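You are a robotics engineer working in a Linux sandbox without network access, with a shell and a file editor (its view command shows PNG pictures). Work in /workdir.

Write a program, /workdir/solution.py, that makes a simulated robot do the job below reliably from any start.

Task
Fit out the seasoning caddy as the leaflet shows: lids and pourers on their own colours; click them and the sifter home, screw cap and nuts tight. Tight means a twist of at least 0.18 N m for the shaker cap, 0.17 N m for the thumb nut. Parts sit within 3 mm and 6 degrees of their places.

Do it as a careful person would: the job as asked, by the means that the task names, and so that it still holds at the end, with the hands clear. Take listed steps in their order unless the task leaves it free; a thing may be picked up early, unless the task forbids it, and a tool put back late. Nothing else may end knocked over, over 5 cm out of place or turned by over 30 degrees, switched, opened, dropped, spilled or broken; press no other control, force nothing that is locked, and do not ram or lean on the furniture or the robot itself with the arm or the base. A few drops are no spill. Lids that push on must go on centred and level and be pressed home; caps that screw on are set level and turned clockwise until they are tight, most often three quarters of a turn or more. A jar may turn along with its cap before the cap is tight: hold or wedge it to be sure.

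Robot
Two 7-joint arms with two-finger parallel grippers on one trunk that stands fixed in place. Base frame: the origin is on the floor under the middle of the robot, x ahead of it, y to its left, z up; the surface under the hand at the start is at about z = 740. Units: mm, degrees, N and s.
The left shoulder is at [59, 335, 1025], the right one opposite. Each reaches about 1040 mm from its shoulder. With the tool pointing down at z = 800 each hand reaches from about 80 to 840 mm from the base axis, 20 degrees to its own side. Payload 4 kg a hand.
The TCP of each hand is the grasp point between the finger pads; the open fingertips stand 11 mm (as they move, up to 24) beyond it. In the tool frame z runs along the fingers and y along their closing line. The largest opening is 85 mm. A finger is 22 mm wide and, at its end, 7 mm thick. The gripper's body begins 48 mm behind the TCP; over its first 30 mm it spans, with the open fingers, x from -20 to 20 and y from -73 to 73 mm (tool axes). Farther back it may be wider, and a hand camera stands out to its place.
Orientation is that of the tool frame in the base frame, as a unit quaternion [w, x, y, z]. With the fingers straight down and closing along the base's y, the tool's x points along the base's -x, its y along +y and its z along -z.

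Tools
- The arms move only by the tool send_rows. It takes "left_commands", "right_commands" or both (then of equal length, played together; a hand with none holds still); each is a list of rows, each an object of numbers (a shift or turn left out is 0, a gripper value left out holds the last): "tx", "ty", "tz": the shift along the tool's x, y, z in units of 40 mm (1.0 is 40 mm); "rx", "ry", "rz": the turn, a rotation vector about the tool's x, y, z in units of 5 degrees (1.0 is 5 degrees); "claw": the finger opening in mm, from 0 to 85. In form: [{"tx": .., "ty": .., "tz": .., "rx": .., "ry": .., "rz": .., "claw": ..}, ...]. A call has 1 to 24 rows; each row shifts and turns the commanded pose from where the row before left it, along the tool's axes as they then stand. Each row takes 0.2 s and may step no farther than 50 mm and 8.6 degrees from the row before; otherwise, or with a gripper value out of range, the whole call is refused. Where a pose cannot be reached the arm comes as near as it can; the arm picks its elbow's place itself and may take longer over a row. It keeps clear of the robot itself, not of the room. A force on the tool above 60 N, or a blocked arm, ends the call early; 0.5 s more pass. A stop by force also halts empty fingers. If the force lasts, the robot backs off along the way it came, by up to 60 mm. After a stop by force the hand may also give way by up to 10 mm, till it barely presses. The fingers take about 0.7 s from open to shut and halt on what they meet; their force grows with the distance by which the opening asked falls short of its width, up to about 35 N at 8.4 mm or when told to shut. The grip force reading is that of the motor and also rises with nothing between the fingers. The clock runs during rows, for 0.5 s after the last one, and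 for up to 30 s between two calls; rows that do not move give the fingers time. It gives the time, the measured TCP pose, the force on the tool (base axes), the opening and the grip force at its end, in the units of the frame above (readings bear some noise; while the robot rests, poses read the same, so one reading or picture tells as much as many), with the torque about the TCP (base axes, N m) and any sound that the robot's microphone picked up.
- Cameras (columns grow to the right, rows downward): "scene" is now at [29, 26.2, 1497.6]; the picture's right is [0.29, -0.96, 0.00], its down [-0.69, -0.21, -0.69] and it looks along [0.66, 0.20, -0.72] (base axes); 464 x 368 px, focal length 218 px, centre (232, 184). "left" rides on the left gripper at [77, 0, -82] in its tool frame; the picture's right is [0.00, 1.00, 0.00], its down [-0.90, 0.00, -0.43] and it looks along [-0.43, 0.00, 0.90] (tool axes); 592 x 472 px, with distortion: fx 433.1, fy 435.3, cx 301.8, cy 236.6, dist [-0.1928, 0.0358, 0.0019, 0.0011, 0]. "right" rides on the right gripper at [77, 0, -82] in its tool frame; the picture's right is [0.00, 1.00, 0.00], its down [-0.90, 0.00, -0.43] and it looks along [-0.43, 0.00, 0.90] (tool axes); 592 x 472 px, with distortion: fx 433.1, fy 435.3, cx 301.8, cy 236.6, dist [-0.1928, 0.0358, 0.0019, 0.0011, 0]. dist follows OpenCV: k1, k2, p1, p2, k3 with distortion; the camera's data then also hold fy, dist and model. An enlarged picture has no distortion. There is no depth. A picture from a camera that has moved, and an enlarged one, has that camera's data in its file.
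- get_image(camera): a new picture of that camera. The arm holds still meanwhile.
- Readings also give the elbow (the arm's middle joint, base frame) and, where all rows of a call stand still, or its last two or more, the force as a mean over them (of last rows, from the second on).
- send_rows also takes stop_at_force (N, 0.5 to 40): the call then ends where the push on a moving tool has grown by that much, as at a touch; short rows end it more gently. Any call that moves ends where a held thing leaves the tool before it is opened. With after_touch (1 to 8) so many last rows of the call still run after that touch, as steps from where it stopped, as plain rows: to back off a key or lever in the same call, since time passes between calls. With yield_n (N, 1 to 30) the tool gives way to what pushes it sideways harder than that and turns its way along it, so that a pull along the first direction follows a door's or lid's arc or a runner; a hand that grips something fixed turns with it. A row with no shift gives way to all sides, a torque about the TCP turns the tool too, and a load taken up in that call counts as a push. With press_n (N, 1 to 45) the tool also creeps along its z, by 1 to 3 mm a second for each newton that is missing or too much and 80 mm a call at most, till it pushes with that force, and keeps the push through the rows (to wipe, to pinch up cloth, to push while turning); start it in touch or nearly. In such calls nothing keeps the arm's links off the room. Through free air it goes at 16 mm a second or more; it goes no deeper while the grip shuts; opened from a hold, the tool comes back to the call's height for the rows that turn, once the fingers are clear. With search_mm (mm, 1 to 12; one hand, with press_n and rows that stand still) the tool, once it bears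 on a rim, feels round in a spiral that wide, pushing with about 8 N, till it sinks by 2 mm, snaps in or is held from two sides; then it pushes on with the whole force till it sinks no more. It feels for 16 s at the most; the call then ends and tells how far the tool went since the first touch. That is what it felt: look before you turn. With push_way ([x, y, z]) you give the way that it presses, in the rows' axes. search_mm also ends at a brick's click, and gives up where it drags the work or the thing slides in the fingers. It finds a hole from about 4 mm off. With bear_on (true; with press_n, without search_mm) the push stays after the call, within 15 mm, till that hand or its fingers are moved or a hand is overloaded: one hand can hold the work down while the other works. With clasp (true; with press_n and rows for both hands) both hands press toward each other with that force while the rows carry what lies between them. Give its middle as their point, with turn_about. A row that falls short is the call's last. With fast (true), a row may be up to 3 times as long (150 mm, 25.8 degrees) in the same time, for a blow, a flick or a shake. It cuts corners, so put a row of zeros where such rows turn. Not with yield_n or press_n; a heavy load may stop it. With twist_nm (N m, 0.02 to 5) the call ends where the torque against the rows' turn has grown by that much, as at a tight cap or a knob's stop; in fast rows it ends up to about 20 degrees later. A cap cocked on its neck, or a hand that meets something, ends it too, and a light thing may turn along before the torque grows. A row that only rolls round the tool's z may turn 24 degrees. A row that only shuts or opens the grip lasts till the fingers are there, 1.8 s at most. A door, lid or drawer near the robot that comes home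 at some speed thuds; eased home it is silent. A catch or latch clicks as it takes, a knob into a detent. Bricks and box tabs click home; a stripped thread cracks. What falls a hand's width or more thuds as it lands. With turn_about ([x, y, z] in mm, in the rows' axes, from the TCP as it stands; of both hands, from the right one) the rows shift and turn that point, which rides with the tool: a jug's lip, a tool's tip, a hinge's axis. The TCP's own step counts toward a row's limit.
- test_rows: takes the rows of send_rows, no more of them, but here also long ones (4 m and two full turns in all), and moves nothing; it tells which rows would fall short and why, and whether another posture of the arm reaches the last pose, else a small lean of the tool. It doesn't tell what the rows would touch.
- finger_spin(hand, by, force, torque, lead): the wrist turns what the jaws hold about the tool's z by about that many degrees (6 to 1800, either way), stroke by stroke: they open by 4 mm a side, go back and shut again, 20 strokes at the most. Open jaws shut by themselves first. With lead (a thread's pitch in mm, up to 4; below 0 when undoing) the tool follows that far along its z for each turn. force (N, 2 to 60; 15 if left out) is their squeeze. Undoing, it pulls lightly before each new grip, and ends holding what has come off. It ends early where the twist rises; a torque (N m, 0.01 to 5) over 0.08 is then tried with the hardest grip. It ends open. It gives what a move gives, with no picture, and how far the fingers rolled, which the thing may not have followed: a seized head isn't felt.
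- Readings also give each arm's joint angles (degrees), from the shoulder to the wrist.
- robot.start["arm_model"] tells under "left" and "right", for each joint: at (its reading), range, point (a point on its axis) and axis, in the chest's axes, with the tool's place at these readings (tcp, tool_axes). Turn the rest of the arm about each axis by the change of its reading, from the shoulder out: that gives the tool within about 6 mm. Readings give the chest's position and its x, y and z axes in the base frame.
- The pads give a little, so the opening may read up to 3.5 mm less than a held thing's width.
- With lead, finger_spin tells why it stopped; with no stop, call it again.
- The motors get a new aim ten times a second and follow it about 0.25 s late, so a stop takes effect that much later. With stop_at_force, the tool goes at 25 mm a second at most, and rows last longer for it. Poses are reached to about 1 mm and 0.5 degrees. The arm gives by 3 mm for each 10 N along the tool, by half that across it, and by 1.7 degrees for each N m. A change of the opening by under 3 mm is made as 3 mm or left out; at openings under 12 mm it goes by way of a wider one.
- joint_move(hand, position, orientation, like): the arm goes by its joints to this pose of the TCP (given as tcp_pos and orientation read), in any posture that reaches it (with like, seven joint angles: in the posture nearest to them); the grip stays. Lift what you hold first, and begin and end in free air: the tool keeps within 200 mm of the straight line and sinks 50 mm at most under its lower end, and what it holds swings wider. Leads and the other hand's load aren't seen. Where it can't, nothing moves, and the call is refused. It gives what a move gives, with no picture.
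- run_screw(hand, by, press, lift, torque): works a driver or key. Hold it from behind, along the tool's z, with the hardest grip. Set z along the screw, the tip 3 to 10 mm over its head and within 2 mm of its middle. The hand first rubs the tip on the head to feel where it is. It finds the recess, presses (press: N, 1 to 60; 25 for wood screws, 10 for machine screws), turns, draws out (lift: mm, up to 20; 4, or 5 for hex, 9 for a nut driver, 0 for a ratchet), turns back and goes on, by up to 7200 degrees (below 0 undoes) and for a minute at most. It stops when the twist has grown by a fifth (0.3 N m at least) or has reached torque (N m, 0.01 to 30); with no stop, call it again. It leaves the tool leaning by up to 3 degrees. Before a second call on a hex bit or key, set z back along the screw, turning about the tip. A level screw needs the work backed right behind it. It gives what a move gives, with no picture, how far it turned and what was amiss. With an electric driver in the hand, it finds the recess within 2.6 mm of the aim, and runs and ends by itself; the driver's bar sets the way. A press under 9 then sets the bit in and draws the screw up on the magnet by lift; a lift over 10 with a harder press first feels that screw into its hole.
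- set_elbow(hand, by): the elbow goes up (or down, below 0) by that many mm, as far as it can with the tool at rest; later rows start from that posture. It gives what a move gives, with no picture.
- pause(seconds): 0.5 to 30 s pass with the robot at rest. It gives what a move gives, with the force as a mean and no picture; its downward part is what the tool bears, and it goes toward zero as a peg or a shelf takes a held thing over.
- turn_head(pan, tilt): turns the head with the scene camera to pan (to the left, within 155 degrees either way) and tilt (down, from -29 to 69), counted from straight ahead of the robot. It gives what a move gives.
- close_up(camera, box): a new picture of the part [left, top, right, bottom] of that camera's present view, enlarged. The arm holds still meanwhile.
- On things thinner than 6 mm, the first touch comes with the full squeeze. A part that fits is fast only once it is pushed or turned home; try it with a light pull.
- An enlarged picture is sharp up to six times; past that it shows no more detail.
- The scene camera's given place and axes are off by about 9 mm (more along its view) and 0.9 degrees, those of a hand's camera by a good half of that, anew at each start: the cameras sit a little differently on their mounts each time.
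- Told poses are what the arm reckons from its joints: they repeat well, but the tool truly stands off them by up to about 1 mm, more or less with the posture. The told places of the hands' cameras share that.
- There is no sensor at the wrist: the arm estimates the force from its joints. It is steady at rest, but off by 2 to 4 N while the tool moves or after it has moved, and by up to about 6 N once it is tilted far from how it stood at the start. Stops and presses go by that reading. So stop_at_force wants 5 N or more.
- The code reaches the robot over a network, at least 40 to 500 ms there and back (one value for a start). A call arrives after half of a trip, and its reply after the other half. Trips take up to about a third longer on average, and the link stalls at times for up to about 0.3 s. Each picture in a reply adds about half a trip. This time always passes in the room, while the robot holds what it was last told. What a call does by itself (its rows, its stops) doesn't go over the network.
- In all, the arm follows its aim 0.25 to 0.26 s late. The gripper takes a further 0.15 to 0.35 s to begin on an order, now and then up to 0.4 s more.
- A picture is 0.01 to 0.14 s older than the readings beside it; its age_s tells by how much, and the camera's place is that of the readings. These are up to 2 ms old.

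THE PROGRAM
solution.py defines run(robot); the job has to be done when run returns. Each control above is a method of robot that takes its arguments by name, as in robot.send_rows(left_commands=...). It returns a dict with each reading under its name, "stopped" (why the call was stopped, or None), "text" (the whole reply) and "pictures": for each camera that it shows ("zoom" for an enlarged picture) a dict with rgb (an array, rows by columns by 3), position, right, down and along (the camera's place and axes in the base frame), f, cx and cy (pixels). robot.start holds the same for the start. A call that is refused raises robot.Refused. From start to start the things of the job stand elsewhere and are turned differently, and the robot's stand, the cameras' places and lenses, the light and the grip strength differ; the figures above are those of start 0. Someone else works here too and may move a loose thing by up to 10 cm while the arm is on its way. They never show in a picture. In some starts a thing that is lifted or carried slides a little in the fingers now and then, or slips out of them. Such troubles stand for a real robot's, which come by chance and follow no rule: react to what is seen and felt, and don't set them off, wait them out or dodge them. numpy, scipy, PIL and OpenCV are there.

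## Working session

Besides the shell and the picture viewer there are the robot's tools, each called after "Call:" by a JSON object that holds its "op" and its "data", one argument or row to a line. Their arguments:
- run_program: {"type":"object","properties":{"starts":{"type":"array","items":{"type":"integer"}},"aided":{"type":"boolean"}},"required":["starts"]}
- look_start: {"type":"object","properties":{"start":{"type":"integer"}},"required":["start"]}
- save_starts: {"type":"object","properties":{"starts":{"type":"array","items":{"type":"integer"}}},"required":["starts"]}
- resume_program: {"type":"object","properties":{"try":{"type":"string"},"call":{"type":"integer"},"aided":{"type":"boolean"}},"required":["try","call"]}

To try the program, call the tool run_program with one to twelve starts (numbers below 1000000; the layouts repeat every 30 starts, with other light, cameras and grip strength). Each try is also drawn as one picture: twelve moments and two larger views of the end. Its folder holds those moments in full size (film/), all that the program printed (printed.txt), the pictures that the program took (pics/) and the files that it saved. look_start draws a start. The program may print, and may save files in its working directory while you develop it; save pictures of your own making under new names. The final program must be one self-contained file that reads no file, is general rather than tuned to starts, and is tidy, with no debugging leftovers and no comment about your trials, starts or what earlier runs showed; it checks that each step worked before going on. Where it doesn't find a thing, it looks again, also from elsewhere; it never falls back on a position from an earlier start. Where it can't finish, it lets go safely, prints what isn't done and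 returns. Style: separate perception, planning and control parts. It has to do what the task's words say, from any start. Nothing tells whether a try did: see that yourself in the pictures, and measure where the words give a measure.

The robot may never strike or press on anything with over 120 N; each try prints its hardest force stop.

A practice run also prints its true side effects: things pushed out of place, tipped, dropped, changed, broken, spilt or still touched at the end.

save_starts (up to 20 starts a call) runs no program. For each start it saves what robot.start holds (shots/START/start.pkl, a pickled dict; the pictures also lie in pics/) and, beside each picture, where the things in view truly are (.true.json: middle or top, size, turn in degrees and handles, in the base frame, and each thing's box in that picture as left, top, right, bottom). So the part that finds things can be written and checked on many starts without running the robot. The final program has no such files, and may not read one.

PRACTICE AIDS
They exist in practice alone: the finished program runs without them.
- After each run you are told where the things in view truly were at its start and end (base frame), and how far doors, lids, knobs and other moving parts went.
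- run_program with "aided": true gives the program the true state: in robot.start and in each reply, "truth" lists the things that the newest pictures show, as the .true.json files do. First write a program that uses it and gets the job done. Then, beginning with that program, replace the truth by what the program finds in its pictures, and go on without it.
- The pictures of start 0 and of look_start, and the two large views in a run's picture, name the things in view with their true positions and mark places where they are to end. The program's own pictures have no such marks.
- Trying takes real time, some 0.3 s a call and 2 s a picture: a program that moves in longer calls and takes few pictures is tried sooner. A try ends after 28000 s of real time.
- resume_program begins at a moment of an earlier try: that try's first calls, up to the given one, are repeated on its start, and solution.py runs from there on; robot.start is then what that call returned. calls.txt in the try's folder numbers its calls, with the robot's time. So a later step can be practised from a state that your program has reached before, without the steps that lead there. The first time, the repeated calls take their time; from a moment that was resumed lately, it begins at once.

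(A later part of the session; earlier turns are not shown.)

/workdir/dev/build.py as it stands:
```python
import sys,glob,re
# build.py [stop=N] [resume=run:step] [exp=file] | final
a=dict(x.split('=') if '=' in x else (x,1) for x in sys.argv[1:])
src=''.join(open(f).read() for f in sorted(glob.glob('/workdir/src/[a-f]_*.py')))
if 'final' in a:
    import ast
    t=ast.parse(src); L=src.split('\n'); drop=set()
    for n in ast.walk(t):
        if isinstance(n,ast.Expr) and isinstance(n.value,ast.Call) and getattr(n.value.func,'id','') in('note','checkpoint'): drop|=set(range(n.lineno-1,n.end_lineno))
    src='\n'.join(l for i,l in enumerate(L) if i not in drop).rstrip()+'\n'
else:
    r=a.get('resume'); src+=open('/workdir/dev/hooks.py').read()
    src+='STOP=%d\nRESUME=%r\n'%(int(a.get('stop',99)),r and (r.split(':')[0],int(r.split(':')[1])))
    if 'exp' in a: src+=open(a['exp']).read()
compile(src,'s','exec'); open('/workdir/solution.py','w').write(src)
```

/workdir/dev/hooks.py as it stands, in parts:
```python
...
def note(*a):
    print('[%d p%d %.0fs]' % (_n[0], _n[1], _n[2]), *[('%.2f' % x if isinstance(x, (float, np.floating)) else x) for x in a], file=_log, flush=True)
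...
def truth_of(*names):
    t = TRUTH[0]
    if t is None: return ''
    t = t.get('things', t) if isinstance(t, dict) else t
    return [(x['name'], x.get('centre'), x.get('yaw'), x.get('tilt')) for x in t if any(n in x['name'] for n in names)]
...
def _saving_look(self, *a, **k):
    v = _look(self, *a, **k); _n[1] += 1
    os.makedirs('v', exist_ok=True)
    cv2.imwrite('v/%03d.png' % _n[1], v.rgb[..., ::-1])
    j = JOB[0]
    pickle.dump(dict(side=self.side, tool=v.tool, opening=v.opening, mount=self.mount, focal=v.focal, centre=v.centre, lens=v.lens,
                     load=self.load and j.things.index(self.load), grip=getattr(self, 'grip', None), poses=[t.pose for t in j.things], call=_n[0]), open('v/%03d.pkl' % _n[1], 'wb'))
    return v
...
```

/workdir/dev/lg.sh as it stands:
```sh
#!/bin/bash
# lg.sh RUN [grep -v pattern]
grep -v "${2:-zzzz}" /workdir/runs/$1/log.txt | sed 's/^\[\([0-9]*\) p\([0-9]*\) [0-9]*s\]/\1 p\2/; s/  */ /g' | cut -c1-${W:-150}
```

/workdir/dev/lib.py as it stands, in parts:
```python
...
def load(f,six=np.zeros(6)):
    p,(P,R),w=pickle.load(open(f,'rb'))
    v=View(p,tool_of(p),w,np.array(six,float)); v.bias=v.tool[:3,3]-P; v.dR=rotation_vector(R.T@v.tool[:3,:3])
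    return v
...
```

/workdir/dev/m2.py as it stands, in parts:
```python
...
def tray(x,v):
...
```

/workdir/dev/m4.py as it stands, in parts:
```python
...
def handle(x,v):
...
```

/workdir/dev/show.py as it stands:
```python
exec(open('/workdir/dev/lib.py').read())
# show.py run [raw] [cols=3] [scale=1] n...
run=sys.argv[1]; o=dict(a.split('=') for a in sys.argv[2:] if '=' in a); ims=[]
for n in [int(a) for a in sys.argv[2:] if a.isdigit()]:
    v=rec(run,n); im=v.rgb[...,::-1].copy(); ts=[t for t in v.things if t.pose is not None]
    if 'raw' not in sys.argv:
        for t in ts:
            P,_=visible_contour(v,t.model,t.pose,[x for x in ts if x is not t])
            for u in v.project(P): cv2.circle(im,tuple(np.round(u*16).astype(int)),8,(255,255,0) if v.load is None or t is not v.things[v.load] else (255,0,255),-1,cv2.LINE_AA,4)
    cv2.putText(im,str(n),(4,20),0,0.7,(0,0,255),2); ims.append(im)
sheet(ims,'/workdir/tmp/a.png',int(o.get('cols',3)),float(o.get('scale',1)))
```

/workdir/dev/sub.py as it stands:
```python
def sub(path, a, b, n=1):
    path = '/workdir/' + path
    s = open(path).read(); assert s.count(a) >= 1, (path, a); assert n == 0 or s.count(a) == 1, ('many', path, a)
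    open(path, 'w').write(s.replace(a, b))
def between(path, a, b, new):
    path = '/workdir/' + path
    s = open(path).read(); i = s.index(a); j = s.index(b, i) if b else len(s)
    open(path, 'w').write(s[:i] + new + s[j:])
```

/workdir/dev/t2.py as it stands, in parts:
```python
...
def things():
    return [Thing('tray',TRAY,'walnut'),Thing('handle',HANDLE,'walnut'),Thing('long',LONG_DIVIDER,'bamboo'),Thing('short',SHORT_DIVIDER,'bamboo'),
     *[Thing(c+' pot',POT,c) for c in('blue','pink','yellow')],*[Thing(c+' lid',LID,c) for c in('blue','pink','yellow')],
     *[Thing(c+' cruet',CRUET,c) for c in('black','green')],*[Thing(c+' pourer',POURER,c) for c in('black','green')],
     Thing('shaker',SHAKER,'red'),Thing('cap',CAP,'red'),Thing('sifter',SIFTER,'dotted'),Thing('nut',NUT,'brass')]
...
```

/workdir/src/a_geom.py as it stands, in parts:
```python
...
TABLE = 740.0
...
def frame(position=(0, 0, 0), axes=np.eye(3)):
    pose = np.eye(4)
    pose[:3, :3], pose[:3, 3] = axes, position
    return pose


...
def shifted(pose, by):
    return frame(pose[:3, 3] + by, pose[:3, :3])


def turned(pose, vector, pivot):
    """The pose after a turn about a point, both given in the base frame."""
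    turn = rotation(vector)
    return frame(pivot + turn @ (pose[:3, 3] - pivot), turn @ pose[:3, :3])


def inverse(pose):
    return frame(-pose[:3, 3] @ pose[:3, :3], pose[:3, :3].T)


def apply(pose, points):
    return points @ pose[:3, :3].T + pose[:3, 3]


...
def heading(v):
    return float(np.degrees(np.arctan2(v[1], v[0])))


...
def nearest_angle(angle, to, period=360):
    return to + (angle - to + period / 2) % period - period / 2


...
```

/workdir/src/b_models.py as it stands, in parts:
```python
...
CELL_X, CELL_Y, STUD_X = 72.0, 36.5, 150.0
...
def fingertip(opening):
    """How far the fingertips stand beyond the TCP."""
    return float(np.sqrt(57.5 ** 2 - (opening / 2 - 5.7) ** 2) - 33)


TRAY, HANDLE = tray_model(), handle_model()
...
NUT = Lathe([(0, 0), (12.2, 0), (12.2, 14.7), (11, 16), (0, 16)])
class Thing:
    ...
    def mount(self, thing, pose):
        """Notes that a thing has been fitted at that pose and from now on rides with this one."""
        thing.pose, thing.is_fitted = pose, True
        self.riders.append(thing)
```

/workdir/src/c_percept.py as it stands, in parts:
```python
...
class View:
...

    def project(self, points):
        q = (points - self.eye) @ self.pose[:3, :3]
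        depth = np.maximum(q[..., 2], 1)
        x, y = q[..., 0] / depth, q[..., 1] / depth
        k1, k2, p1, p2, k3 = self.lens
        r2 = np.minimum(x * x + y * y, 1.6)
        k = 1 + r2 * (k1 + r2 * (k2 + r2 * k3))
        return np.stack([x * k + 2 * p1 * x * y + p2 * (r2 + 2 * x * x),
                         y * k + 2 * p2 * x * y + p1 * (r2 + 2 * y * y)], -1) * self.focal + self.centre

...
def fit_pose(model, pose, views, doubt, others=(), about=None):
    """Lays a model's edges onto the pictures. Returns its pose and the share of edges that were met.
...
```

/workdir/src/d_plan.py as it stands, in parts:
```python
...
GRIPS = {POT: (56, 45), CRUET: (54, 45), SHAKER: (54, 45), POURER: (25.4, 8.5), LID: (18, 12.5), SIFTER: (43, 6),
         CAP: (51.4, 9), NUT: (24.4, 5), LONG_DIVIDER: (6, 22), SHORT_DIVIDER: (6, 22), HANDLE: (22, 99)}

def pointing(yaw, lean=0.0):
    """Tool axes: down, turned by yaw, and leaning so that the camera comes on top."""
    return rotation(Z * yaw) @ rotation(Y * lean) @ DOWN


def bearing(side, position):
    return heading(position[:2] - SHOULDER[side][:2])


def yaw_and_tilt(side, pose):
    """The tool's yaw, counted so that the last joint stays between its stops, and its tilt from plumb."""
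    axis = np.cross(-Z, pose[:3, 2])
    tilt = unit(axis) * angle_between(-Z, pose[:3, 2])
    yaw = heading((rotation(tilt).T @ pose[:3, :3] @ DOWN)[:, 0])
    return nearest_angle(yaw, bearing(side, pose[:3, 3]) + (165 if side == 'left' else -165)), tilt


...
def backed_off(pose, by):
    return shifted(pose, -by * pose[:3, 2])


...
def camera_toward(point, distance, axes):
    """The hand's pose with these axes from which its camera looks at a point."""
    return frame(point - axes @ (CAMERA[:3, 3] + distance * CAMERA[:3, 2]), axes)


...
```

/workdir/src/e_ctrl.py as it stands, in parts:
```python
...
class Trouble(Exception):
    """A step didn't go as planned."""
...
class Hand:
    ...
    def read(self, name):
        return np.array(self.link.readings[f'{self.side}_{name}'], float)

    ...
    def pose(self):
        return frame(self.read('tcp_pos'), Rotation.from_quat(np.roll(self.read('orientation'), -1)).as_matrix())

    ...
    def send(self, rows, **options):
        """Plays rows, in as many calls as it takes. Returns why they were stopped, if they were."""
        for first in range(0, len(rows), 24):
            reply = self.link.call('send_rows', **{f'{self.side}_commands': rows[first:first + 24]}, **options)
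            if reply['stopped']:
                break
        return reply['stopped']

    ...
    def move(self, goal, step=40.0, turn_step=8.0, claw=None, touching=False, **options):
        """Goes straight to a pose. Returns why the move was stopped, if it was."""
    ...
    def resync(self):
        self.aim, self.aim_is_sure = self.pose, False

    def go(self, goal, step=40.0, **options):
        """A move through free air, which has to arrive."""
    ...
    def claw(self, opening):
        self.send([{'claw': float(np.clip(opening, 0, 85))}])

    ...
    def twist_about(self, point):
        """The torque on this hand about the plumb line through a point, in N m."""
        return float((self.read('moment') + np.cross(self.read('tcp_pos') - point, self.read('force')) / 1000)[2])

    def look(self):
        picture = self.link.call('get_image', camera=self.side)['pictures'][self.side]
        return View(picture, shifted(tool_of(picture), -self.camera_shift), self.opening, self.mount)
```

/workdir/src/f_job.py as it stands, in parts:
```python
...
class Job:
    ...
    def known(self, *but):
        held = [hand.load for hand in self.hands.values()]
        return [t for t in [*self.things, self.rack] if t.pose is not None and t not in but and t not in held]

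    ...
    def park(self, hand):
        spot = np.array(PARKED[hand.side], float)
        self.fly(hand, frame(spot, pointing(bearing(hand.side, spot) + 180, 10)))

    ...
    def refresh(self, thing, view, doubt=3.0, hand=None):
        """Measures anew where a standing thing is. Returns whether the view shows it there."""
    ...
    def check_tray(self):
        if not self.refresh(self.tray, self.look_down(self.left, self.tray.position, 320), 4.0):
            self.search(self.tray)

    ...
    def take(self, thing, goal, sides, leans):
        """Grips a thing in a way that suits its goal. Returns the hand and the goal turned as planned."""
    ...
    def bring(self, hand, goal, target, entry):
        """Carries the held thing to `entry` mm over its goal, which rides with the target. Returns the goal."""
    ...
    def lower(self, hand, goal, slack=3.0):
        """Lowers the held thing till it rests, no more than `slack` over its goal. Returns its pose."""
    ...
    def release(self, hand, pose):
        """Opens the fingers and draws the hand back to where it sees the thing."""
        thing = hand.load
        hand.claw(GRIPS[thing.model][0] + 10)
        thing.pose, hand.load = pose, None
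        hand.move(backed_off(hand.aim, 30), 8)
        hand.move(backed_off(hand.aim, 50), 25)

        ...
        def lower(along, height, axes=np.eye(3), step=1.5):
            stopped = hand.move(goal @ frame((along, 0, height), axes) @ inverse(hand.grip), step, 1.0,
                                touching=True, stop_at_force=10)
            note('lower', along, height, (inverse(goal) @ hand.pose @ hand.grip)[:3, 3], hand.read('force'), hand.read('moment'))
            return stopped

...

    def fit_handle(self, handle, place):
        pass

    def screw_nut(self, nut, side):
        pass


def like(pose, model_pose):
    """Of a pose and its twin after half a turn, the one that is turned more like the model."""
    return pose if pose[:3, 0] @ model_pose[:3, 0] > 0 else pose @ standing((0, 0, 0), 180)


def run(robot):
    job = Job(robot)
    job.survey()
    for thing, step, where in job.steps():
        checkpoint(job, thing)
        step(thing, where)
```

View /workdir/tmp/a.png

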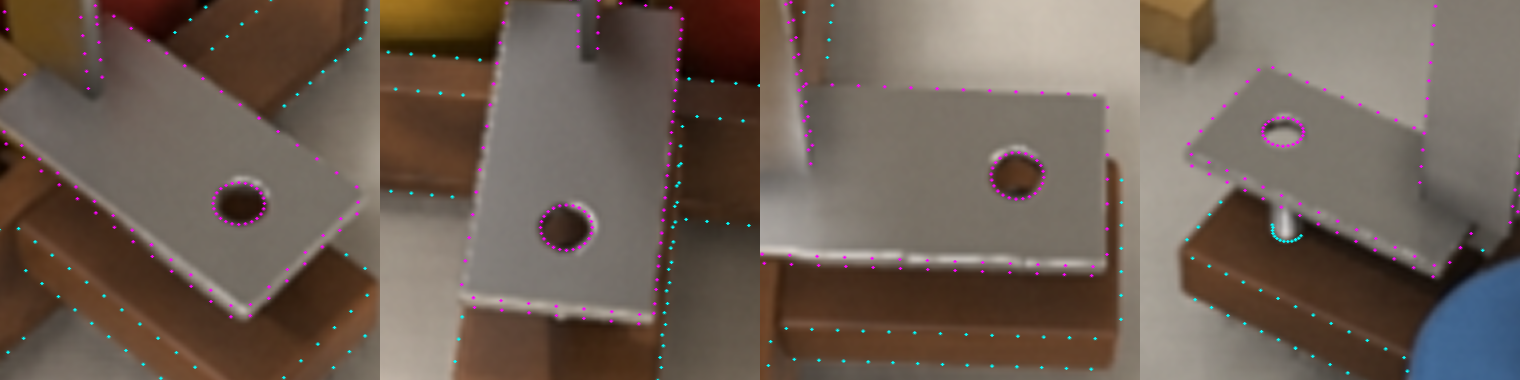

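```bash
cd /workdir; python3 - <<'EOF'
exec(open('/workdir/dev/sub.py').read())
sub('src/c_percept.py', '''    def project(self, points):''', '''    def move_by(self, motion):
        self.tool, self.pose = motion @ self.tool, motion @ self.pose

    def project(self, points):''')
between('src/f_job.py', "    def fit_handle(", "    def screw_nut(", '''    def fit_handle(self, handle, place):
        """The hand that holds the handle can't see its feet, so the other one sights them onto the studs."""
        self.check_tray()
        hand, goal = self.take(handle, self.tray.pose @ place, ['left'], (0, 10, 20, 30))
        goal = self.bring(hand, goal, self.tray, 22)
        for _ in range(4):
            self.sight_handle(hand)
            miss = apply(inverse(goal) @ handle.pose, np.array([X, -X]) * STUD_X) - np.array([X, -X]) * STUD_X
            note('holes', miss[0], miss[1])
            hand.go(shifted(goal, Z * 22) @ inverse(hand.grip), 4, turn_step=1)
            if np.abs(miss[:, :2]).max() < 2.5:
                try:
                    self.lower(hand, goal)
                    break
                except Trouble:
                    hand.go(shifted(hand.pose, Z * 18), 4)
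        else:
            raise Trouble('the handle did not go onto its studs')
        self.release(hand, goal)
        self.tray.mount(handle, goal)

    def sight_handle(self, holder):
        """Measures the held handle against the tray, which each of the views shows with it."""
        self.handle.pose = holder.aim @ holder.grip
        views, across = [], heading(self.tray.pose[:3, 1])
        for end, way, lean, distance in ((1, 97, 55, 260), (1, 42, 60, 260), (-1, 32, 70, 330)):
            stud = apply(self.tray.pose, np.array([end * STUD_X, 0, 48]))
            self.right.move(camera_toward(stud, distance, pointing(across + way + 180, lean)), 45)
            view = self.right.look()
            seen, _ = fit_pose(TRAY, self.tray.pose, [view], (2, 2, 2, 0.3, 0.3, 0.3), [*self.known(self.tray), self.handle])
            view.move_by(self.tray.pose @ inverse(seen))
            views.append(view)
        self.handle.pose, support = fit_pose(HANDLE, self.handle.pose, views, (2.5, 2.5, 2.5, 1.5, 1.5, 0.7),
                                             self.known(self.tray), self.handle.pose @ frame(Z * 50))
        note('handle support', support)
        holder.grip = inverse(holder.aim) @ self.handle.pose
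        self.right.move(shifted(self.right.aim, Z * 40 - Y * 300), 45)
        self.park(self.right)

''')
sub('dev/hooks.py', "load=self.load and j.things.index(self.load), grip=getattr(self, 'grip', None),", "load=self.load and j.things.index(self.load), grip=self.grip,")
EOF
cat > dev/x4.py <<'EOF'
def screw_nut(self, nut, side):
    self.check_tray()
    stud = self.tray.pose @ frame((side * STUD_X, 0, 0))
    hand, goal = self.take(nut, frame(stud[:3, 3] + Z * 44), ['left'], (0, 5, 10, 15))
    goal = self.bring(hand, goal, self.tray, 10)
    at = goal @ inverse(hand.grip); axis = goal[:3, 3]
    def st(tag): note(tag, hand.pose[:3, 3] - at[:3, 3], yaw_and_tilt(hand.side, hand.pose)[0], hand.read('force'), hand.read('moment')[2], hand.opening)
    note('MARK call', _n[0]); pickle.dump((goal, hand.grip, hand.aim), open('mark.pkl', 'wb'))
    for h in (6, 4, 2, 0, -2, -4, -6):
        hand.move(shifted(at, Z * h), 2, touching=True); st('lower %d' % h)
        if hand.read('force')[2] > 5: break
    mid = nearest_angle(heading(-side * self.tray.pose[:3, 0]), bearing('left', axis) + 165)
    note('mid', mid)
    def yawed(a, dz=0): return shifted(turned(hand.aim, Z * (mid + a - yaw_and_tilt('left', hand.aim)[0]), axis), Z * dz)
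    for k in range(12):
        hand.move(yawed(-30, -0.3), 2, 20, touching=True); st('turned %d' % k)
        z = hand.pose[2, 3]
        hand.move(shifted(hand.aim, Z * (z - hand.aim[2, 3])), touching=True)
        hand.claw(31); hand.look(); note(truth_of('nut'))
        hand.move(yawed(30), 2, 20, touching=True); st('back')
        hand.claw(0); hand.move(shifted(hand.aim, -Z * 3), touching=True)
    raise SystemExit
Job.screw_nut = screw_nut
EOF
python3 dev/build.py resume=018_start1:16 exp=dev/x4.py
```

```text
(no output)
```

Call:
{"op": "resume_program", "data": {
  "try": "018_start1",
  "call": 465,
  "aided": true
}}

```text
start 1: the program ran to its end; ended at 858 s after 142 calls; force stops 0; side effects: caddy nut1 is still touched; picture: runs/019_start1/film.png
truly, at the start (base frame, mm): caddy tray middle [605.0, 224.0, 764.0], turned -87.0 degrees; long divider middle [609.0, 454.0, 767.0], turned 6.0 degrees; short divider middle [605.0, 496.0, 767.0], turned 6.0 degrees; short divider middle [600.0, 538.0, 767.0], turned 6.0 degrees; salt pot middle [671.0, -210.0, 772.0], turned -89.0 degrees; sugar pot middle [677.0, -32.0, 772.0], turned -86.0 degrees; pepper pot middle [689.0, -115.0, 772.0], turned -81.0 degrees; soy cruet middle [789.0, -134.0, 785.0], turned -116.0 degrees; vinegar cruet middle [767.0, -37.0, 785.0], turned -86.0 degrees; chilli shaker middle [773.0, -253.0, 780.0], turned -84.0 degrees; carrying handle middle [793.0, 184.0, 801.0], turned -84.0 degrees; pot lid middle [607.0, -109.0, 753.0], turned -85.0 degrees; pot lid middle [588.0, -223.0, 753.0], turned -90.0 degrees; pot lid middle [589.0, -11.0, 753.0], turned -105.0 degrees; pourer middle [448.0, 60.0, 755.0], turned -99.0 degrees; pourer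 middle [523.0, 0.0, 755.0], turned -71.0 degrees
truly, at the end (base frame, mm): caddy tray middle [664.0, 231.0, 764.0], turned -66.0 degrees; short divider middle [651.0, 264.0, 767.0], turned 24.0 degrees; short divider middle [680.0, 198.0, 767.0], turned 24.0 degrees; salt pot middle [604.0, 284.0, 778.0], turned -69.0 degrees; sugar pot middle [634.0, 217.0, 778.0], turned -74.0 degrees; pepper pot middle [666.0, 151.0, 778.0], turned -30.0 degrees; soy cruet middle [669.0, 313.0, 791.0], turned -106.0 degrees; vinegar cruet middle [700.0, 247.0, 791.0], turned -74.0 degrees; chilli shaker middle [730.0, 184.0, 786.0], turned -81.0 degrees; carrying handle middle [665.0, 231.0, 835.0], turned -66.0 degrees; pot lid middle [604.0, 284.0, 818.0], turned -24.0 degrees; pot lid middle [634.0, 217.0, 818.0], turned -38.0 degrees; pot lid middle [667.0, 151.0, 818.0], turned -74.0 degrees; shaker cap middle [730.0, 184.0, 825.0], turned -140.0 degrees; thumb nut middle [604.0, 368.0, 789.0], turned 37.0 degrees; slotted stand middle [605.0, 496.0, 748.0], turned -84.0 degrees
```

```bash
cd /workdir; dev/lg.sh 019_start1 'in hand support\|held\|found'
```

```text
465 p100 =========== step 16 handle call 465 real 94
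467 p101 refresh tray [-0.61 -0.71 0. ] -0.03 0.82
467 p101 plan handle left [789.63 184.7 861.64] 95.80 [ 2.02 -19.9 0. ]
472 p102 grip 21.10 36.5
473 p103 refresh handle [0.19 3.04 0. ] 0.18 0.58
478 p104 slide [2.05 0.01 0.43] [-0.04 0.98 0. ]
478 p104 refresh tray [-0.29 -0.58 0. ] 0.01 0.91
481 p105 slide [-0.72 0.05 -1.29] [-0.04 -0.6 0. ]
481 p105 miss [0.96 0.42 0.91] [-0.02 -0.54 0.18]
484 p106 slide [-0.08 0.01 -0.22] [-0.01 -0.08 0. ]
484 p106 miss [ 0.3 -0.28 0.02] [-0.04 -0.05 -0.29]
489 p108 <send_rows> None | right hand out of reach, approached as far as the arm can: row 5 (row 5: the arm would meet the robot's body; short by 10.
490 p109 handle support 0.65
491 p109 <send_rows> None | right hand out of reach, approached as far as the arm can: row 5 (row 5: joint 4, 5, 7 at its end (1 is at the shoulder); 
492 p109 holes [-0.02 -1.57 22.58] [-0.01 0.48 21.12]
495 p109 down [0.27 0.53 0.93] [-0.8 1. 2.6]
498 p109 =========== step 17 thumb nut call 498 real 143
500 p110 refresh tray [0.13 0.56 0. ] 0.03 0.81
500 p110 plan thumb nut left [490.66 530.04 769.13] 200.00 [ 0. -0. 0.]
502 p111 refresh thumb nut [-0.51 0.2 0. ] 0.00 0.84
505 p111 grip 24.60 36.6
506 p112 refresh thumb nut [-0.31 0.07 0. ] 0.00 0.81
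511 p113 slide [ 0.34 -0.04 -0.36] [-0. 0.1 -0. ]
511 p113 refresh tray [ 0.01 -0.41 0. ] -0.05 0.75
514 p114 slide [ 0. -0. -0.14] [-0.03 -0.26 -0. ]
514 p114 miss [-0.86 -0.42 -0.56] [-0.02 -0.05 -0.26]
517 p115 slide [ 0.02 -0.01 -0.12] [-0.02 -0.2 -0. ]
517 p115 miss [ 0.21 0.71 -0.53] [-0.02 -0.03 -0.24]
517 p115 MARK call 517
518 p115 lower 6 [ 0.41 -0.12 5.68] 240.26 [-0.8 0.2 0.6] -0.02 24.20
519 p115 lower 4 [ 0.21 -0.52 4.08] 240.26 [-1.2 0.1 0.3] 0.03 24.20
520 p115 lower 2 [ 0.11 -0.32 1.78] 240.26 [-1.1 -0.5 -0.1] 0.04 24.20
521 p115 lower 0 [ 0.21 -0.62 0.28] 240.26 [-0.4 -0.8 1.4] 0.08 24.20
522 p115 lower -2 [-0.09 -0.32 -1.12] 240.26 [-0.5 -0.7 3.5] -0.02 24.20
523 p115 lower -4 [-0.09 -0.22 -1.12] 240.26 [-1.5 -0.7 7.2] -0.02 24.20
523 p115 mid 273.35
524 p115 turned 0 [-0.09 -0.22 -1.12] 243.18 [-1.3 0.1 7. ] 0.06 24.20
527 p116 []
528 p116 back [-0.99 -0.72 -1.12] 303.54 [-1.3 -0.5 -0.8] -0.04 31.20
531 p116 turned 1 [-0.19 -0.52 -1.32] 243.76 [-1.3 0.4 5.9] 0.07 25.00
534 p117 []
535 p117 back [-0.99 -0.22 -1.32] 303.54 [ 0.4 -0.4 -0.1] -0.26 30.80
538 p117 turned 2 [ 0.01 -0.32 -1.82] 243.50 [-1.3 -0.7 4.5] 0.07 25.00
541 p118 []
542 p118 back [-0.89 -0.32 -2.12] 303.79 [-0.5 0.4 1.1] -0.11 30.80
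545 p118 turned 3 [-0.19 -0.42 -2.52] 243.60 [-2.5 -1.2 5.3] 0.03 24.20
548 p119 []
549 p119 back [-0.49 -0.12 -2.22] 303.54 [ 0. -1.1 -0.1] -0.07 31.20
552 p119 turned 4 [-0.19 -0.62 -2.82] 243.50 [-2.2 0.2 3. ] -0.02 25.00
555 p120 []
556 p120 back [-1.19 0.38 -3.02] 303.79 [-1.2 0.2 -0.3] 0.01 30.80
559 p120 turned 5 [ 0.11 0.08 -3.62] 243.50 [-1. 0. 4.2] -0.04 25.00
562 p121 []
563 p121 back [-0.19 -0.02 -3.52] 303.54 [-0.7 0.6 -0.3] -0.02 30.80
566 p121 turned 6 [-0.09 -0.32 -4.22] 243.60 [-2.1 -1.3 5.4] -0.07 24.20
569 p122 []
570 p122 back [-1.19 -0.32 -4.82] 303.54 [-0.8 -0.2 -0.2] 0.04 31.20
573 p122 turned 7 [-0.49 -0.72 -5.22] 243.60 [-3. -0.5 5.5] -0.24 25.00
576 p123 []
577 p123 back [-0.59 -0.62 -6.32] 303.79 [0.3 0. 0.7] 0.09 30.80
580 p123 turned 8 [-0.29 -0.62 -6.62] 243.34 [-1.6 -1.7 4.2] 0.08 25.00
583 p124 []
584 p124 back [-0.59 0.48 -7.02] 303.54 [ 1. -0.7 0.6] -0.09 30.80
587 p124 turned 9 [-0.09 -0.42 -7.52] 243.50 [-2.6 -0.1 5.8] -0.03 24.20
590 p125 []
591 p125 back [-0.49 -0.12 -8.22] 303.54 [ 0.1 -0.9 -0.5] 0.15 31.20
594 p125 turned 10 [ 0.11 -0.22 -7.22] 244.42 [-0.2 0.9 9.3] 0.37 25.00
597 p126 []
598 p126 back [-0.79 -0.42 -7.82] 303.79 [ 0.5 -0.7 0.2] 0.07 30.80
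601 p126 turned 11 [ 0.51 0.38 -8.32] 243.50 [-2.1 0.2 7. ] 0.03 25.00
604 p127 []
605 p127 back [-0.89 -0.02 -8.72] 303.28 [-0.8 0.1 3.2] 0.04 30.80
607 p127 END real 295
```

```bash
cd /workdir; python3 dev/show.py 019_start1 scale=0.6 cols=4 116 119 122 123 124 125 126 127; ls runs/019_start1/film
```

```text
00_582s.png
01_613s.png
02_613s.png
03_645s.png
04_680s.png
05_717s.png
06_717s.png
07_755s.png
08_795s.png
09_838s.png
10_838s.png
11_858s.png
```

View /workdir/tmp/a.png

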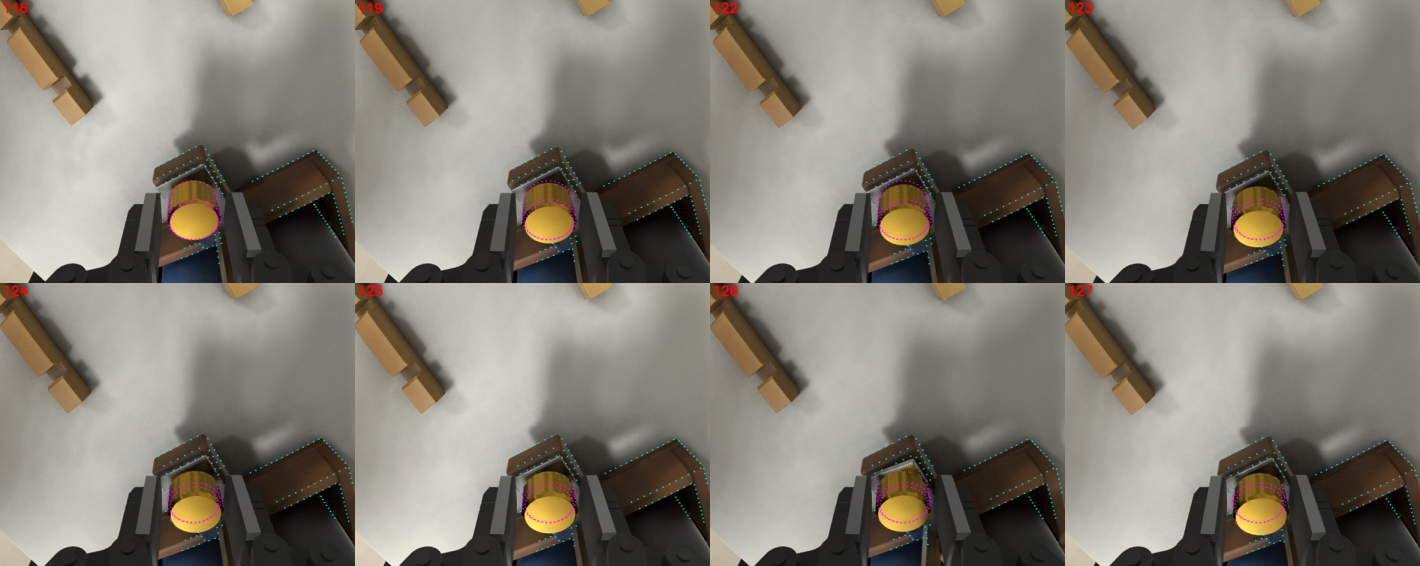

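```bash
cd /workdir; sed -i 's/NUT: (24.4, 5)/NUT: (24.4, 7)/' src/d_plan.py; cat > dev/x4.py <<'EOF'
def screw_nut(self, nut, side):
    self.check_tray()
    stud = self.tray.pose @ frame((side * STUD_X, 0, 0))
    hand, goal = self.take(nut, frame(stud[:3, 3] + Z * 43), ['left'], (0, 5, 10, 15))
    rest = self.lower(hand, self.bring(hand, goal, self.tray, 10))
    self.release(hand, rest); self.tray.mount(nut, rest)
    axis = nut.position
    axes = pointing(heading(-side * self.tray.pose[:3, 0]), -10)
    mid = frame(np.array([*axis[:2], TABLE + 46]) - axes[:, 2] * fingertip(24.4), axes)
    def at(a, dz=0): return shifted(turned(mid, Z * a, axis), Z * dz)
    def st(tag): note(tag, hand.pose[:3, 3] - hand.aim[:3, 3], hand.read('force'), hand.twist_about(axis), hand.opening)
    hand.go(backed_off(mid, 60), 15, claw=32); hand.go(mid, 6, stop_at_force=10); hand.go(at(40), 6, turn_step=8)
    for k in range(20):
        hand.claw(0)
        s = hand.move(at(-40, -1.5), 20, 8, touching=True, twist_nm=0.2)
        note(k, s and 'STOP', yaw_and_tilt('left', hand.pose)[0], hand.twist_about(axis), hand.read('force'))
        hand.claw(31); hand.move(at(40), 20, 8)
    note('MARK call', _n[0]); pickle.dump((mid, axis, hand.aim), open('mark.pkl', 'wb'))
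    for k in range(9):
        hand.claw(0); L = []
        for a in range(32, -41, -8):
            hand.move(at(a, -1), 20, 8, touching=True); L.append(hand.twist_about(axis))
            if np.mean(L[-4:]) > 0.25 and len(L) > 3: break
        hand.send([{'tz': 0.0}] * 3); m1 = hand.twist_about(axis)
        hand.claw(31); hand.send([{'tz': 0.0}] * 3); m2 = hand.twist_about(axis)
        v = hand.look(); p = self.tray.pose; self.refresh(self.tray, v)
        note(k, np.array(L), m1, m2)
        if np.mean(L[-4:]) > 0.25: break
        hand.move(at(40), 20, 8)
    hand.move(backed_off(hand.aim, 80), 10); self.check_tray()
    raise SystemExit
Job.screw_nut = screw_nut
EOF
python3 dev/build.py resume=019_start1:17 exp=dev/x4.py
```

```text
(no output)
```

Call:
{"op": "resume_program", "data": {
  "try": "019_start1",
  "call": 498
}}

```text
start 1: the program ran to its end; ended at 1099 s after 249 calls; force stops 0; side effects: none; picture: runs/020_start1/film.png
truly, at the start (base frame, mm): caddy tray middle [605.0, 224.0, 764.0], turned -87.0 degrees; long divider middle [609.0, 454.0, 767.0], turned 6.0 degrees; short divider middle [605.0, 496.0, 767.0], turned 6.0 degrees; short divider middle [600.0, 538.0, 767.0], turned 6.0 degrees; salt pot middle [671.0, -210.0, 772.0], turned -89.0 degrees; sugar pot middle [677.0, -32.0, 772.0], turned -86.0 degrees; pepper pot middle [689.0, -115.0, 772.0], turned -81.0 degrees; soy cruet middle [789.0, -134.0, 785.0], turned -116.0 degrees; vinegar cruet middle [767.0, -37.0, 785.0], turned -86.0 degrees; chilli shaker middle [773.0, -253.0, 780.0], turned -84.0 degrees; carrying handle middle [793.0, 184.0, 801.0], turned -84.0 degrees; pot lid middle [607.0, -109.0, 753.0], turned -85.0 degrees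; pot lid middle [588.0, -223.0, 753.0], turned -90.0 degrees; pot lid middle [589.0, -11.0, 753.0], turned -105.0 degrees; pourer middle [448.0, 60.0, 755.0], turned -99.0 degrees; pourer middle [523.0, 0.0, 755.0], turned -71.0 degrees
truly, at the end (base frame, mm): caddy tray middle [609.0, 220.0, 764.0], turned -87.0 degrees; long divider middle [610.0, 220.0, 767.0], turned -87.0 degrees; short divider middle [609.0, 256.0, 767.0], turned 4.0 degrees; short divider middle [613.0, 184.0, 767.0], turned 3.0 degrees; salt pot middle [571.0, 291.0, 778.0], turned -89.0 degrees; sugar pot middle [575.0, 218.0, 778.0], turned -96.0 degrees; pepper pot middle [578.0, 146.0, 778.0], turned -51.0 degrees; soy cruet middle [642.0, 295.0, 791.0], turned -126.0 degrees; vinegar cruet middle [646.0, 222.0, 791.0], turned -96.0 degrees; chilli shaker middle [648.0, 152.0, 786.0], turned -104.0 degrees; carrying handle middle [610.0, 220.0, 835.0], turned -87.0 degrees; pot lid middle [571.0, 290.0, 818.0], turned -45.0 degrees; pot lid middle [575.0, 218.0, 818.0], turned -60.0 degrees; pot lid middle [579.0, 146.0, 818.0], turned -95.0 degrees; pourer middle [642.0, 295.0, 843.0], turned -59.0 degrees; pourer middle [646.0, 222.0, 843.0], turned -41.0 degrees
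```

```bash
cd /workdir; dev/lg.sh 020_start1 'in hand support\|held\|found\|send_rows> stopped\|slide'
```

```text
498 p109 =========== step 17 thumb nut call 498 real 51
500 p110 refresh tray [0.2 0.13 0. ] 0.01 0.83
500 p110 plan thumb nut left [490.66 530.04 771.13] 200.00 [ 0. -0. 0.]
502 p111 refresh thumb nut [-0.69 0.34 0. ] 0.00 0.83
505 p111 grip 24.60 37.4
506 p112 refresh thumb nut [-0.43 0.21 0. ] 0.00 0.81
509 p113 refresh tray [ 0.21 -0.44 0. ] -0.04 0.74
512 p114 miss [ 0.32 0.24 -0.84] [ 0.12 -0.07 -0.05]
514 p114 down [ 0.19 0.04 -0.14] [-0.8 -0.4 3.4]
522 p114 0 None 233.44 0.07 [-1. 2. 4.8]
526 p114 1 None 233.08 -0.17 [-2. -1.1 3.3]
530 p114 2 STOP 300.75 -0.04 [ 0.4 -0.4 0.7]
534 p114 3 None 233.28 0.05 [-2.7 -0.4 2.9]
538 p114 4 None 233.28 0.03 [-0.7 -1. 3. ]
542 p114 5 STOP 298.84 -0.01 [ 0.3 -1.3 0.1]
546 p114 6 STOP 243.84 0.11 [-0.7 -0.1 1.6]
550 p114 7 STOP 254.20 -0.10 [ 0.2 -1.5 1. ]
554 p114 8 STOP 260.08 0.02 [-0.2 -0.9 0.4]
558 p114 9 STOP 288.51 0.03 [-0.5 -2. 0.2]
562 p114 10 STOP 282.86 0.04 [ 0.3 -0.3 -0.9]
566 p114 11 None 233.34 -0.19 [-2.2 -1. 4.9]
570 p114 12 STOP 283.92 0.02 [ 0.6 -0.5 0.1]
574 p114 13 None 233.08 -0.01 [-1.6 -2.9 3.7]
578 p114 14 STOP 234.62 -0.04 [-1.7 0.4 0.3]
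582 p114 15 None 232.92 -0.10 [-2.5 -1.3 3.6]
586 p114 16 None 233.08 0.03 [-2.8 0.2 3.9]
590 p114 17 None 232.92 -0.06 [-4.4 0.4 1.9]
594 p114 18 None 232.92 -0.06 [-3. -0.6 3.2]
598 p114 19 None 232.82 0.01 [-3.5 -1. 4.9]
600 p114 MARK call 600
615 p115 refresh tray [-0.68 0.3 0. ] -0.26 0.67
615 p115 0 [-0.18 0.03 0.08 -0.04 -0.19 0. -0.08 0.08 -0.05 0.17] 0.16 0.18
631 p116 refresh tray [0.13 0.05 0. ] 0.01 0.67
631 p116 1 [ 0.02 -0.1 -0.15 -0.07 0.05 -0.09 -0.15 0.14 -0.14 0.15] 0.13 -0.09
647 p117 refresh tray [0.19 0.2 0. ] -0.11 0.67
647 p117 2 [-0.05 -0.03 -0.14 0.04 0.01 -0.01 -0.01 -0.02 -0.04 0.15] 0.13 0.14
663 p118 refresh tray [0.12 0.11 0. ] 0.08 0.68
663 p118 3 [-0.07 -0.06 -0. -0.04 0.13 -0.03 0.01 -0.06 0.02 -0.1 ] -0.09 -0.11
679 p119 refresh tray [-0.23 0.29 0. ] 0.03 0.68
679 p119 4 [ 0.01 -0. 0.03 -0.02 -0.03 -0. 0.03 -0.04 -0.02 -0.04] -0.05 -0.03
695 p120 refresh tray [-0.05 -0.34 0. ] -0.01 0.69
695 p120 5 [ 0.05 0.01 -0.24 -0.06 -0.06 -0.13 0.03 -0.16 0.02 -0.14] -0.17 -0.18
711 p121 refresh tray [-0.11 -0.3 0. ] -0.10 0.68
711 p121 6 [ 0.03 -0.07 -0.03 -0.1 -0.03 -0.09 -0.19 -0.07 -0.1 0.04] 0.04 0.09
727 p122 refresh tray [0.25 0.5 0. ] 0.03 0.68
727 p122 7 [-0.21 0.12 -0.15 -0.09 -0.05 -0.04 0.01 0.12 -0.11 0.01] 0.00 0.06
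743 p123 refresh tray [-0.17 -0.23 0. ] 0.03 0.69
743 p123 8 [-0.17 -0.13 0.13 0.01 0.03 -0.11 0.02 -0.06 0.06 -0.19] -0.18 -0.20
747 p124 refresh tray [0.08 0.6 0. ] 0.28 0.88
747 p124 END real 827
```

```bash
cd /workdir; cat > dev/x4.py <<'EOF'
def exp(self, robot):
    _n[0] = 743; hand = self.left; hand.resync()
    mid, axis, _ = pickle.load(open('/workdir/runs/020_start1/mark.pkl', 'rb'))
    def at(a, dz=0): return shifted(turned(mid, Z * a, axis), Z * dz)
    extra = 0
    for k in range(12):
        hand.move(at(40), 20, 16); hand.claw(0); L = []
        for a in (20, 0, -20, -40):
            hand.move(at(a, -1), 20, 8, touching=True); L.append(hand.twist_about(axis))
        m1 = L[-1]
        hand.claw(31); m2 = hand.twist_about(axis)
        v = hand.look(); self.refresh(self.tray, v)
        p, s = fit_pose(NUT, frame((*axis[:2], TABLE + 38)), [v], (0.3, 0.3, 2, 0, 0, 0))
        note(k, np.array(L), 'diff', m1 - m2, 'nut z', p[2, 3] - TABLE, s)
        extra += m1 - m2 > 0.15
        if extra > 1 or abs(heading(self.tray.pose[:3, 0]) + 87) > 3: break
    hand.move(backed_off(hand.aim, 80), 10); self.check_tray()
    self.park(hand)
EXPERIMENT = exp
EOF
python3 dev/build.py resume=019_start1:17 exp=dev/x4.py
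```

```text
(no output)
```

Call:
{"op": "resume_program", "data": {
  "try": "020_start1",
  "call": 743
}}

```text
start 1: the program ran to its end; ended at 1135 s after 36 calls; force stops 0; side effects: none; picture: runs/021_start1/film.png
truly, at the start (base frame, mm): caddy tray middle [605.0, 224.0, 764.0], turned -87.0 degrees; long divider middle [609.0, 454.0, 767.0], turned 6.0 degrees; short divider middle [605.0, 496.0, 767.0], turned 6.0 degrees; short divider middle [600.0, 538.0, 767.0], turned 6.0 degrees; salt pot middle [671.0, -210.0, 772.0], turned -89.0 degrees; sugar pot middle [677.0, -32.0, 772.0], turned -86.0 degrees; pepper pot middle [689.0, -115.0, 772.0], turned -81.0 degrees; soy cruet middle [789.0, -134.0, 785.0], turned -116.0 degrees; vinegar cruet middle [767.0, -37.0, 785.0], turned -86.0 degrees; chilli shaker middle [773.0, -253.0, 780.0], turned -84.0 degrees; carrying handle middle [793.0, 184.0, 801.0], turned -84.0 degrees; pot lid middle [607.0, -109.0, 753.0], turned -85.0 degrees; pot lid middle [588.0, -223.0, 753.0], turned -90.0 degrees; pot lid middle [589.0, -11.0, 753.0], turned -105.0 degrees; pourer middle [448.0, 60.0, 755.0], turned -99.0 degrees; pourer middle [523.0, 0.0, 755.0], turned -71.0 degrees
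truly, at the end (base frame, mm): caddy tray middle [609.0, 220.0, 764.0], turned -87.0 degrees; long divider middle [610.0, 220.0, 767.0], turned -87.0 degrees; short divider middle [609.0, 256.0, 767.0], turned 4.0 degrees; short divider middle [613.0, 184.0, 767.0], turned 3.0 degrees; salt pot middle [571.0, 291.0, 778.0], turned -89.0 degrees; sugar pot middle [575.0, 218.0, 778.0], turned -96.0 degrees; pepper pot middle [578.0, 146.0, 778.0], turned -51.0 degrees; soy cruet middle [642.0, 295.0, 791.0], turned -126.0 degrees; vinegar cruet middle [646.0, 222.0, 791.0], turned -96.0 degrees; chilli shaker middle [648.0, 152.0, 786.0], turned -104.0 degrees; carrying handle middle [610.0, 220.0, 835.0], turned -87.0 degrees; pot lid middle [571.0, 290.0, 818.0], turned -45.0 degrees; pot lid middle [575.0, 217.0, 818.0], turned -60.0 degrees; pot lid middle [579.0, 145.0, 818.0], turned -95.0 degrees; pourer middle [642.0, 295.0, 843.0], turned -59.0 degrees; pourer middle [646.0, 222.0, 843.0], turned -41.0 degrees
```

```bash
cd /workdir; dev/lg.sh 021_start1 'in hand support\|held\|found\|send_rows> stopped\|slide'
```

```text
751 p110 refresh tray [-0.48 0.04 0. ] -0.18 0.46
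751 p110 0 [-0.04 0.28 0.02 0.15] diff 0.04 nut z 37.91 0.81
759 p111 refresh tray [ 0.19 -0.1 0. ] -0.09 0.47
759 p111 1 [ 0.06 -0.04 -0.2 -0. ] diff -0.02 nut z 37.58 0.79
767 p112 refresh tray [0.04 0.14 0. ] -0.01 0.47
767 p112 2 [-0.21 -0.01 0.1 0.24] diff 0.26 nut z 37.27 0.80
775 p113 refresh tray [0.14 0.02 0. ] -0.06 0.46
775 p113 3 [ 0.26 0.27 -0.02 0.2 ] diff 0.20 nut z 37.07 0.80
778 p114 refresh tray [0.23 0.36 0. ] 0.28 0.80
779 p114 END real 801
```

```bash
cd /workdir; cat > dev/x4.py <<'EOF'
def exp(self, robot):
    _n[0] = 743; hand = self.left; hand.resync()
    mid, axis, _ = pickle.load(open('/workdir/runs/020_start1/mark.pkl', 'rb'))
    def at(a, dz=0): return shifted(turned(mid, Z * a, axis), Z * dz)
    def z():
        p, s = fit_pose(NUT, frame((*axis[:2], TABLE + 38)), [hand.look()], (0.3, 0.3, 2, 0, 0, 0)); return p[2, 3] - TABLE
    for k in range(7):
        hand.move(at(40), 20, 16); hand.claw(0); w0 = hand.opening
        hand.move(at(-40), 20, 16, touching=True); m1 = hand.twist_about(axis); w = hand.opening
        hand.claw(31); m2 = hand.twist_about(axis)
        note(k, 'diff', m1 - m2, w0, w, 'nut z', z())
    for a in (2, 4, 6, 8, 11, 14, 17, 20, 24, 28, 32, 36, 40):
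        hand.move(at(20), 20, 16); hand.claw(0); w0 = hand.opening
        hand.move(at(20 - a), 20, 8, touching=True); m1 = hand.twist_about(axis); w = hand.opening
        hand.claw(31); m2 = hand.twist_about(axis)
        note(a, 'diff', m1 - m2, w0, w, hand.read('grip_force'))
    hand.move(at(-40), 20, 16); note('z', z())
    hand.move(backed_off(hand.aim, 80), 10); self.check_tray()
EXPERIMENT = exp
EOF
python3 dev/build.py resume=019_start1:17 exp=dev/x4.py
```

```text
(no output)
```

Call:
{"op": "resume_program", "data": {
  "try": "020_start1",
  "call": 743
}}

```text
start 1: the program ran to its end; ended at 1202 s after 92 calls; force stops 0; side effects: none; picture: runs/022_start1/film.png
truly, at the start (base frame, mm): caddy tray middle [605.0, 224.0, 764.0], turned -87.0 degrees; long divider middle [609.0, 454.0, 767.0], turned 6.0 degrees; short divider middle [605.0, 496.0, 767.0], turned 6.0 degrees; short divider middle [600.0, 538.0, 767.0], turned 6.0 degrees; salt pot middle [671.0, -210.0, 772.0], turned -89.0 degrees; sugar pot middle [677.0, -32.0, 772.0], turned -86.0 degrees; pepper pot middle [689.0, -115.0, 772.0], turned -81.0 degrees; soy cruet middle [789.0, -134.0, 785.0], turned -116.0 degrees; vinegar cruet middle [767.0, -37.0, 785.0], turned -86.0 degrees; chilli shaker middle [773.0, -253.0, 780.0], turned -84.0 degrees; carrying handle middle [793.0, 184.0, 801.0], turned -84.0 degrees; pot lid middle [607.0, -109.0, 753.0], turned -85.0 degrees; pot lid middle [588.0, -223.0, 753.0], turned -90.0 degrees; pot lid middle [589.0, -11.0, 753.0], turned -105.0 degrees; pourer middle [448.0, 60.0, 755.0], turned -99.0 degrees; pourer middle [523.0, 0.0, 755.0], turned -71.0 degrees
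truly, at the end (base frame, mm): caddy tray middle [608.0, 220.0, 764.0], turned -87.0 degrees; long divider middle [609.0, 220.0, 767.0], turned -87.0 degrees; short divider middle [607.0, 256.0, 767.0], turned 3.0 degrees; short divider middle [611.0, 184.0, 767.0], turned 3.0 degrees; salt pot middle [570.0, 290.0, 778.0], turned -90.0 degrees; sugar pot middle [573.0, 217.0, 778.0], turned -96.0 degrees; pepper pot middle [577.0, 145.0, 778.0], turned -51.0 degrees; soy cruet middle [641.0, 294.0, 791.0], turned -126.0 degrees; vinegar cruet middle [645.0, 222.0, 791.0], turned -96.0 degrees; chilli shaker middle [647.0, 151.0, 786.0], turned -104.0 degrees; carrying handle middle [609.0, 220.0, 835.0], turned -87.0 degrees; pot lid middle [569.0, 290.0, 818.0], turned -45.0 degrees; pot lid middle [573.0, 217.0, 818.0], turned -60.0 degrees; pot lid middle [577.0, 145.0, 818.0], turned -95.0 degrees; pourer middle [641.0, 294.0, 843.0], turned -59.0 degrees; pourer middle [645.0, 222.0, 843.0], turned -41.0 degrees
```

```bash
cd /workdir; dev/lg.sh 022_start1 'in hand support\|held\|found\|send_rows> stopped\|slide'
```

```text
748 p110 0 diff -0.12 24.20 23.80 nut z 37.65
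753 p111 1 diff -0.14 24.60 24.20 nut z 37.73
758 p112 2 diff 0.01 25.00 23.80 nut z 37.21
763 p113 3 diff 0.25 24.60 25.00 nut z 37.06
768 p114 4 diff 0.18 25.00 25.00 nut z 37.10
773 p115 5 diff 0.19 25.00 25.00 nut z 37.04
778 p116 6 diff 0.31 25.00 25.00 nut z 37.05
782 p116 2 diff 0.03 24.60 24.60 0.0
786 p116 4 diff -0.12 24.60 24.20 0.1
790 p116 6 diff -0.02 24.60 24.20 0.0
794 p116 8 diff 0.19 24.60 23.80 0.1
798 p116 11 diff 0.32 24.60 24.20 0.1
802 p116 14 diff 0.46 24.60 24.60 0.1
806 p116 17 diff 0.46 24.60 24.60 0.0
810 p116 20 diff 0.27 25.00 25.00 0.0
814 p116 24 diff 0.32 25.00 25.00 0.1
818 p116 28 diff 0.15 25.00 25.00 0.1
822 p116 32 diff 0.20 25.00 25.00 0.0
826 p116 36 diff 0.01 25.00 25.00 0.1
830 p116 40 diff 0.12 25.00 24.60 0.1
832 p117 z 37.16
835 p118 refresh tray [-1.34 0.78 0. ] -0.33 0.84
835 p118 END real 229
```

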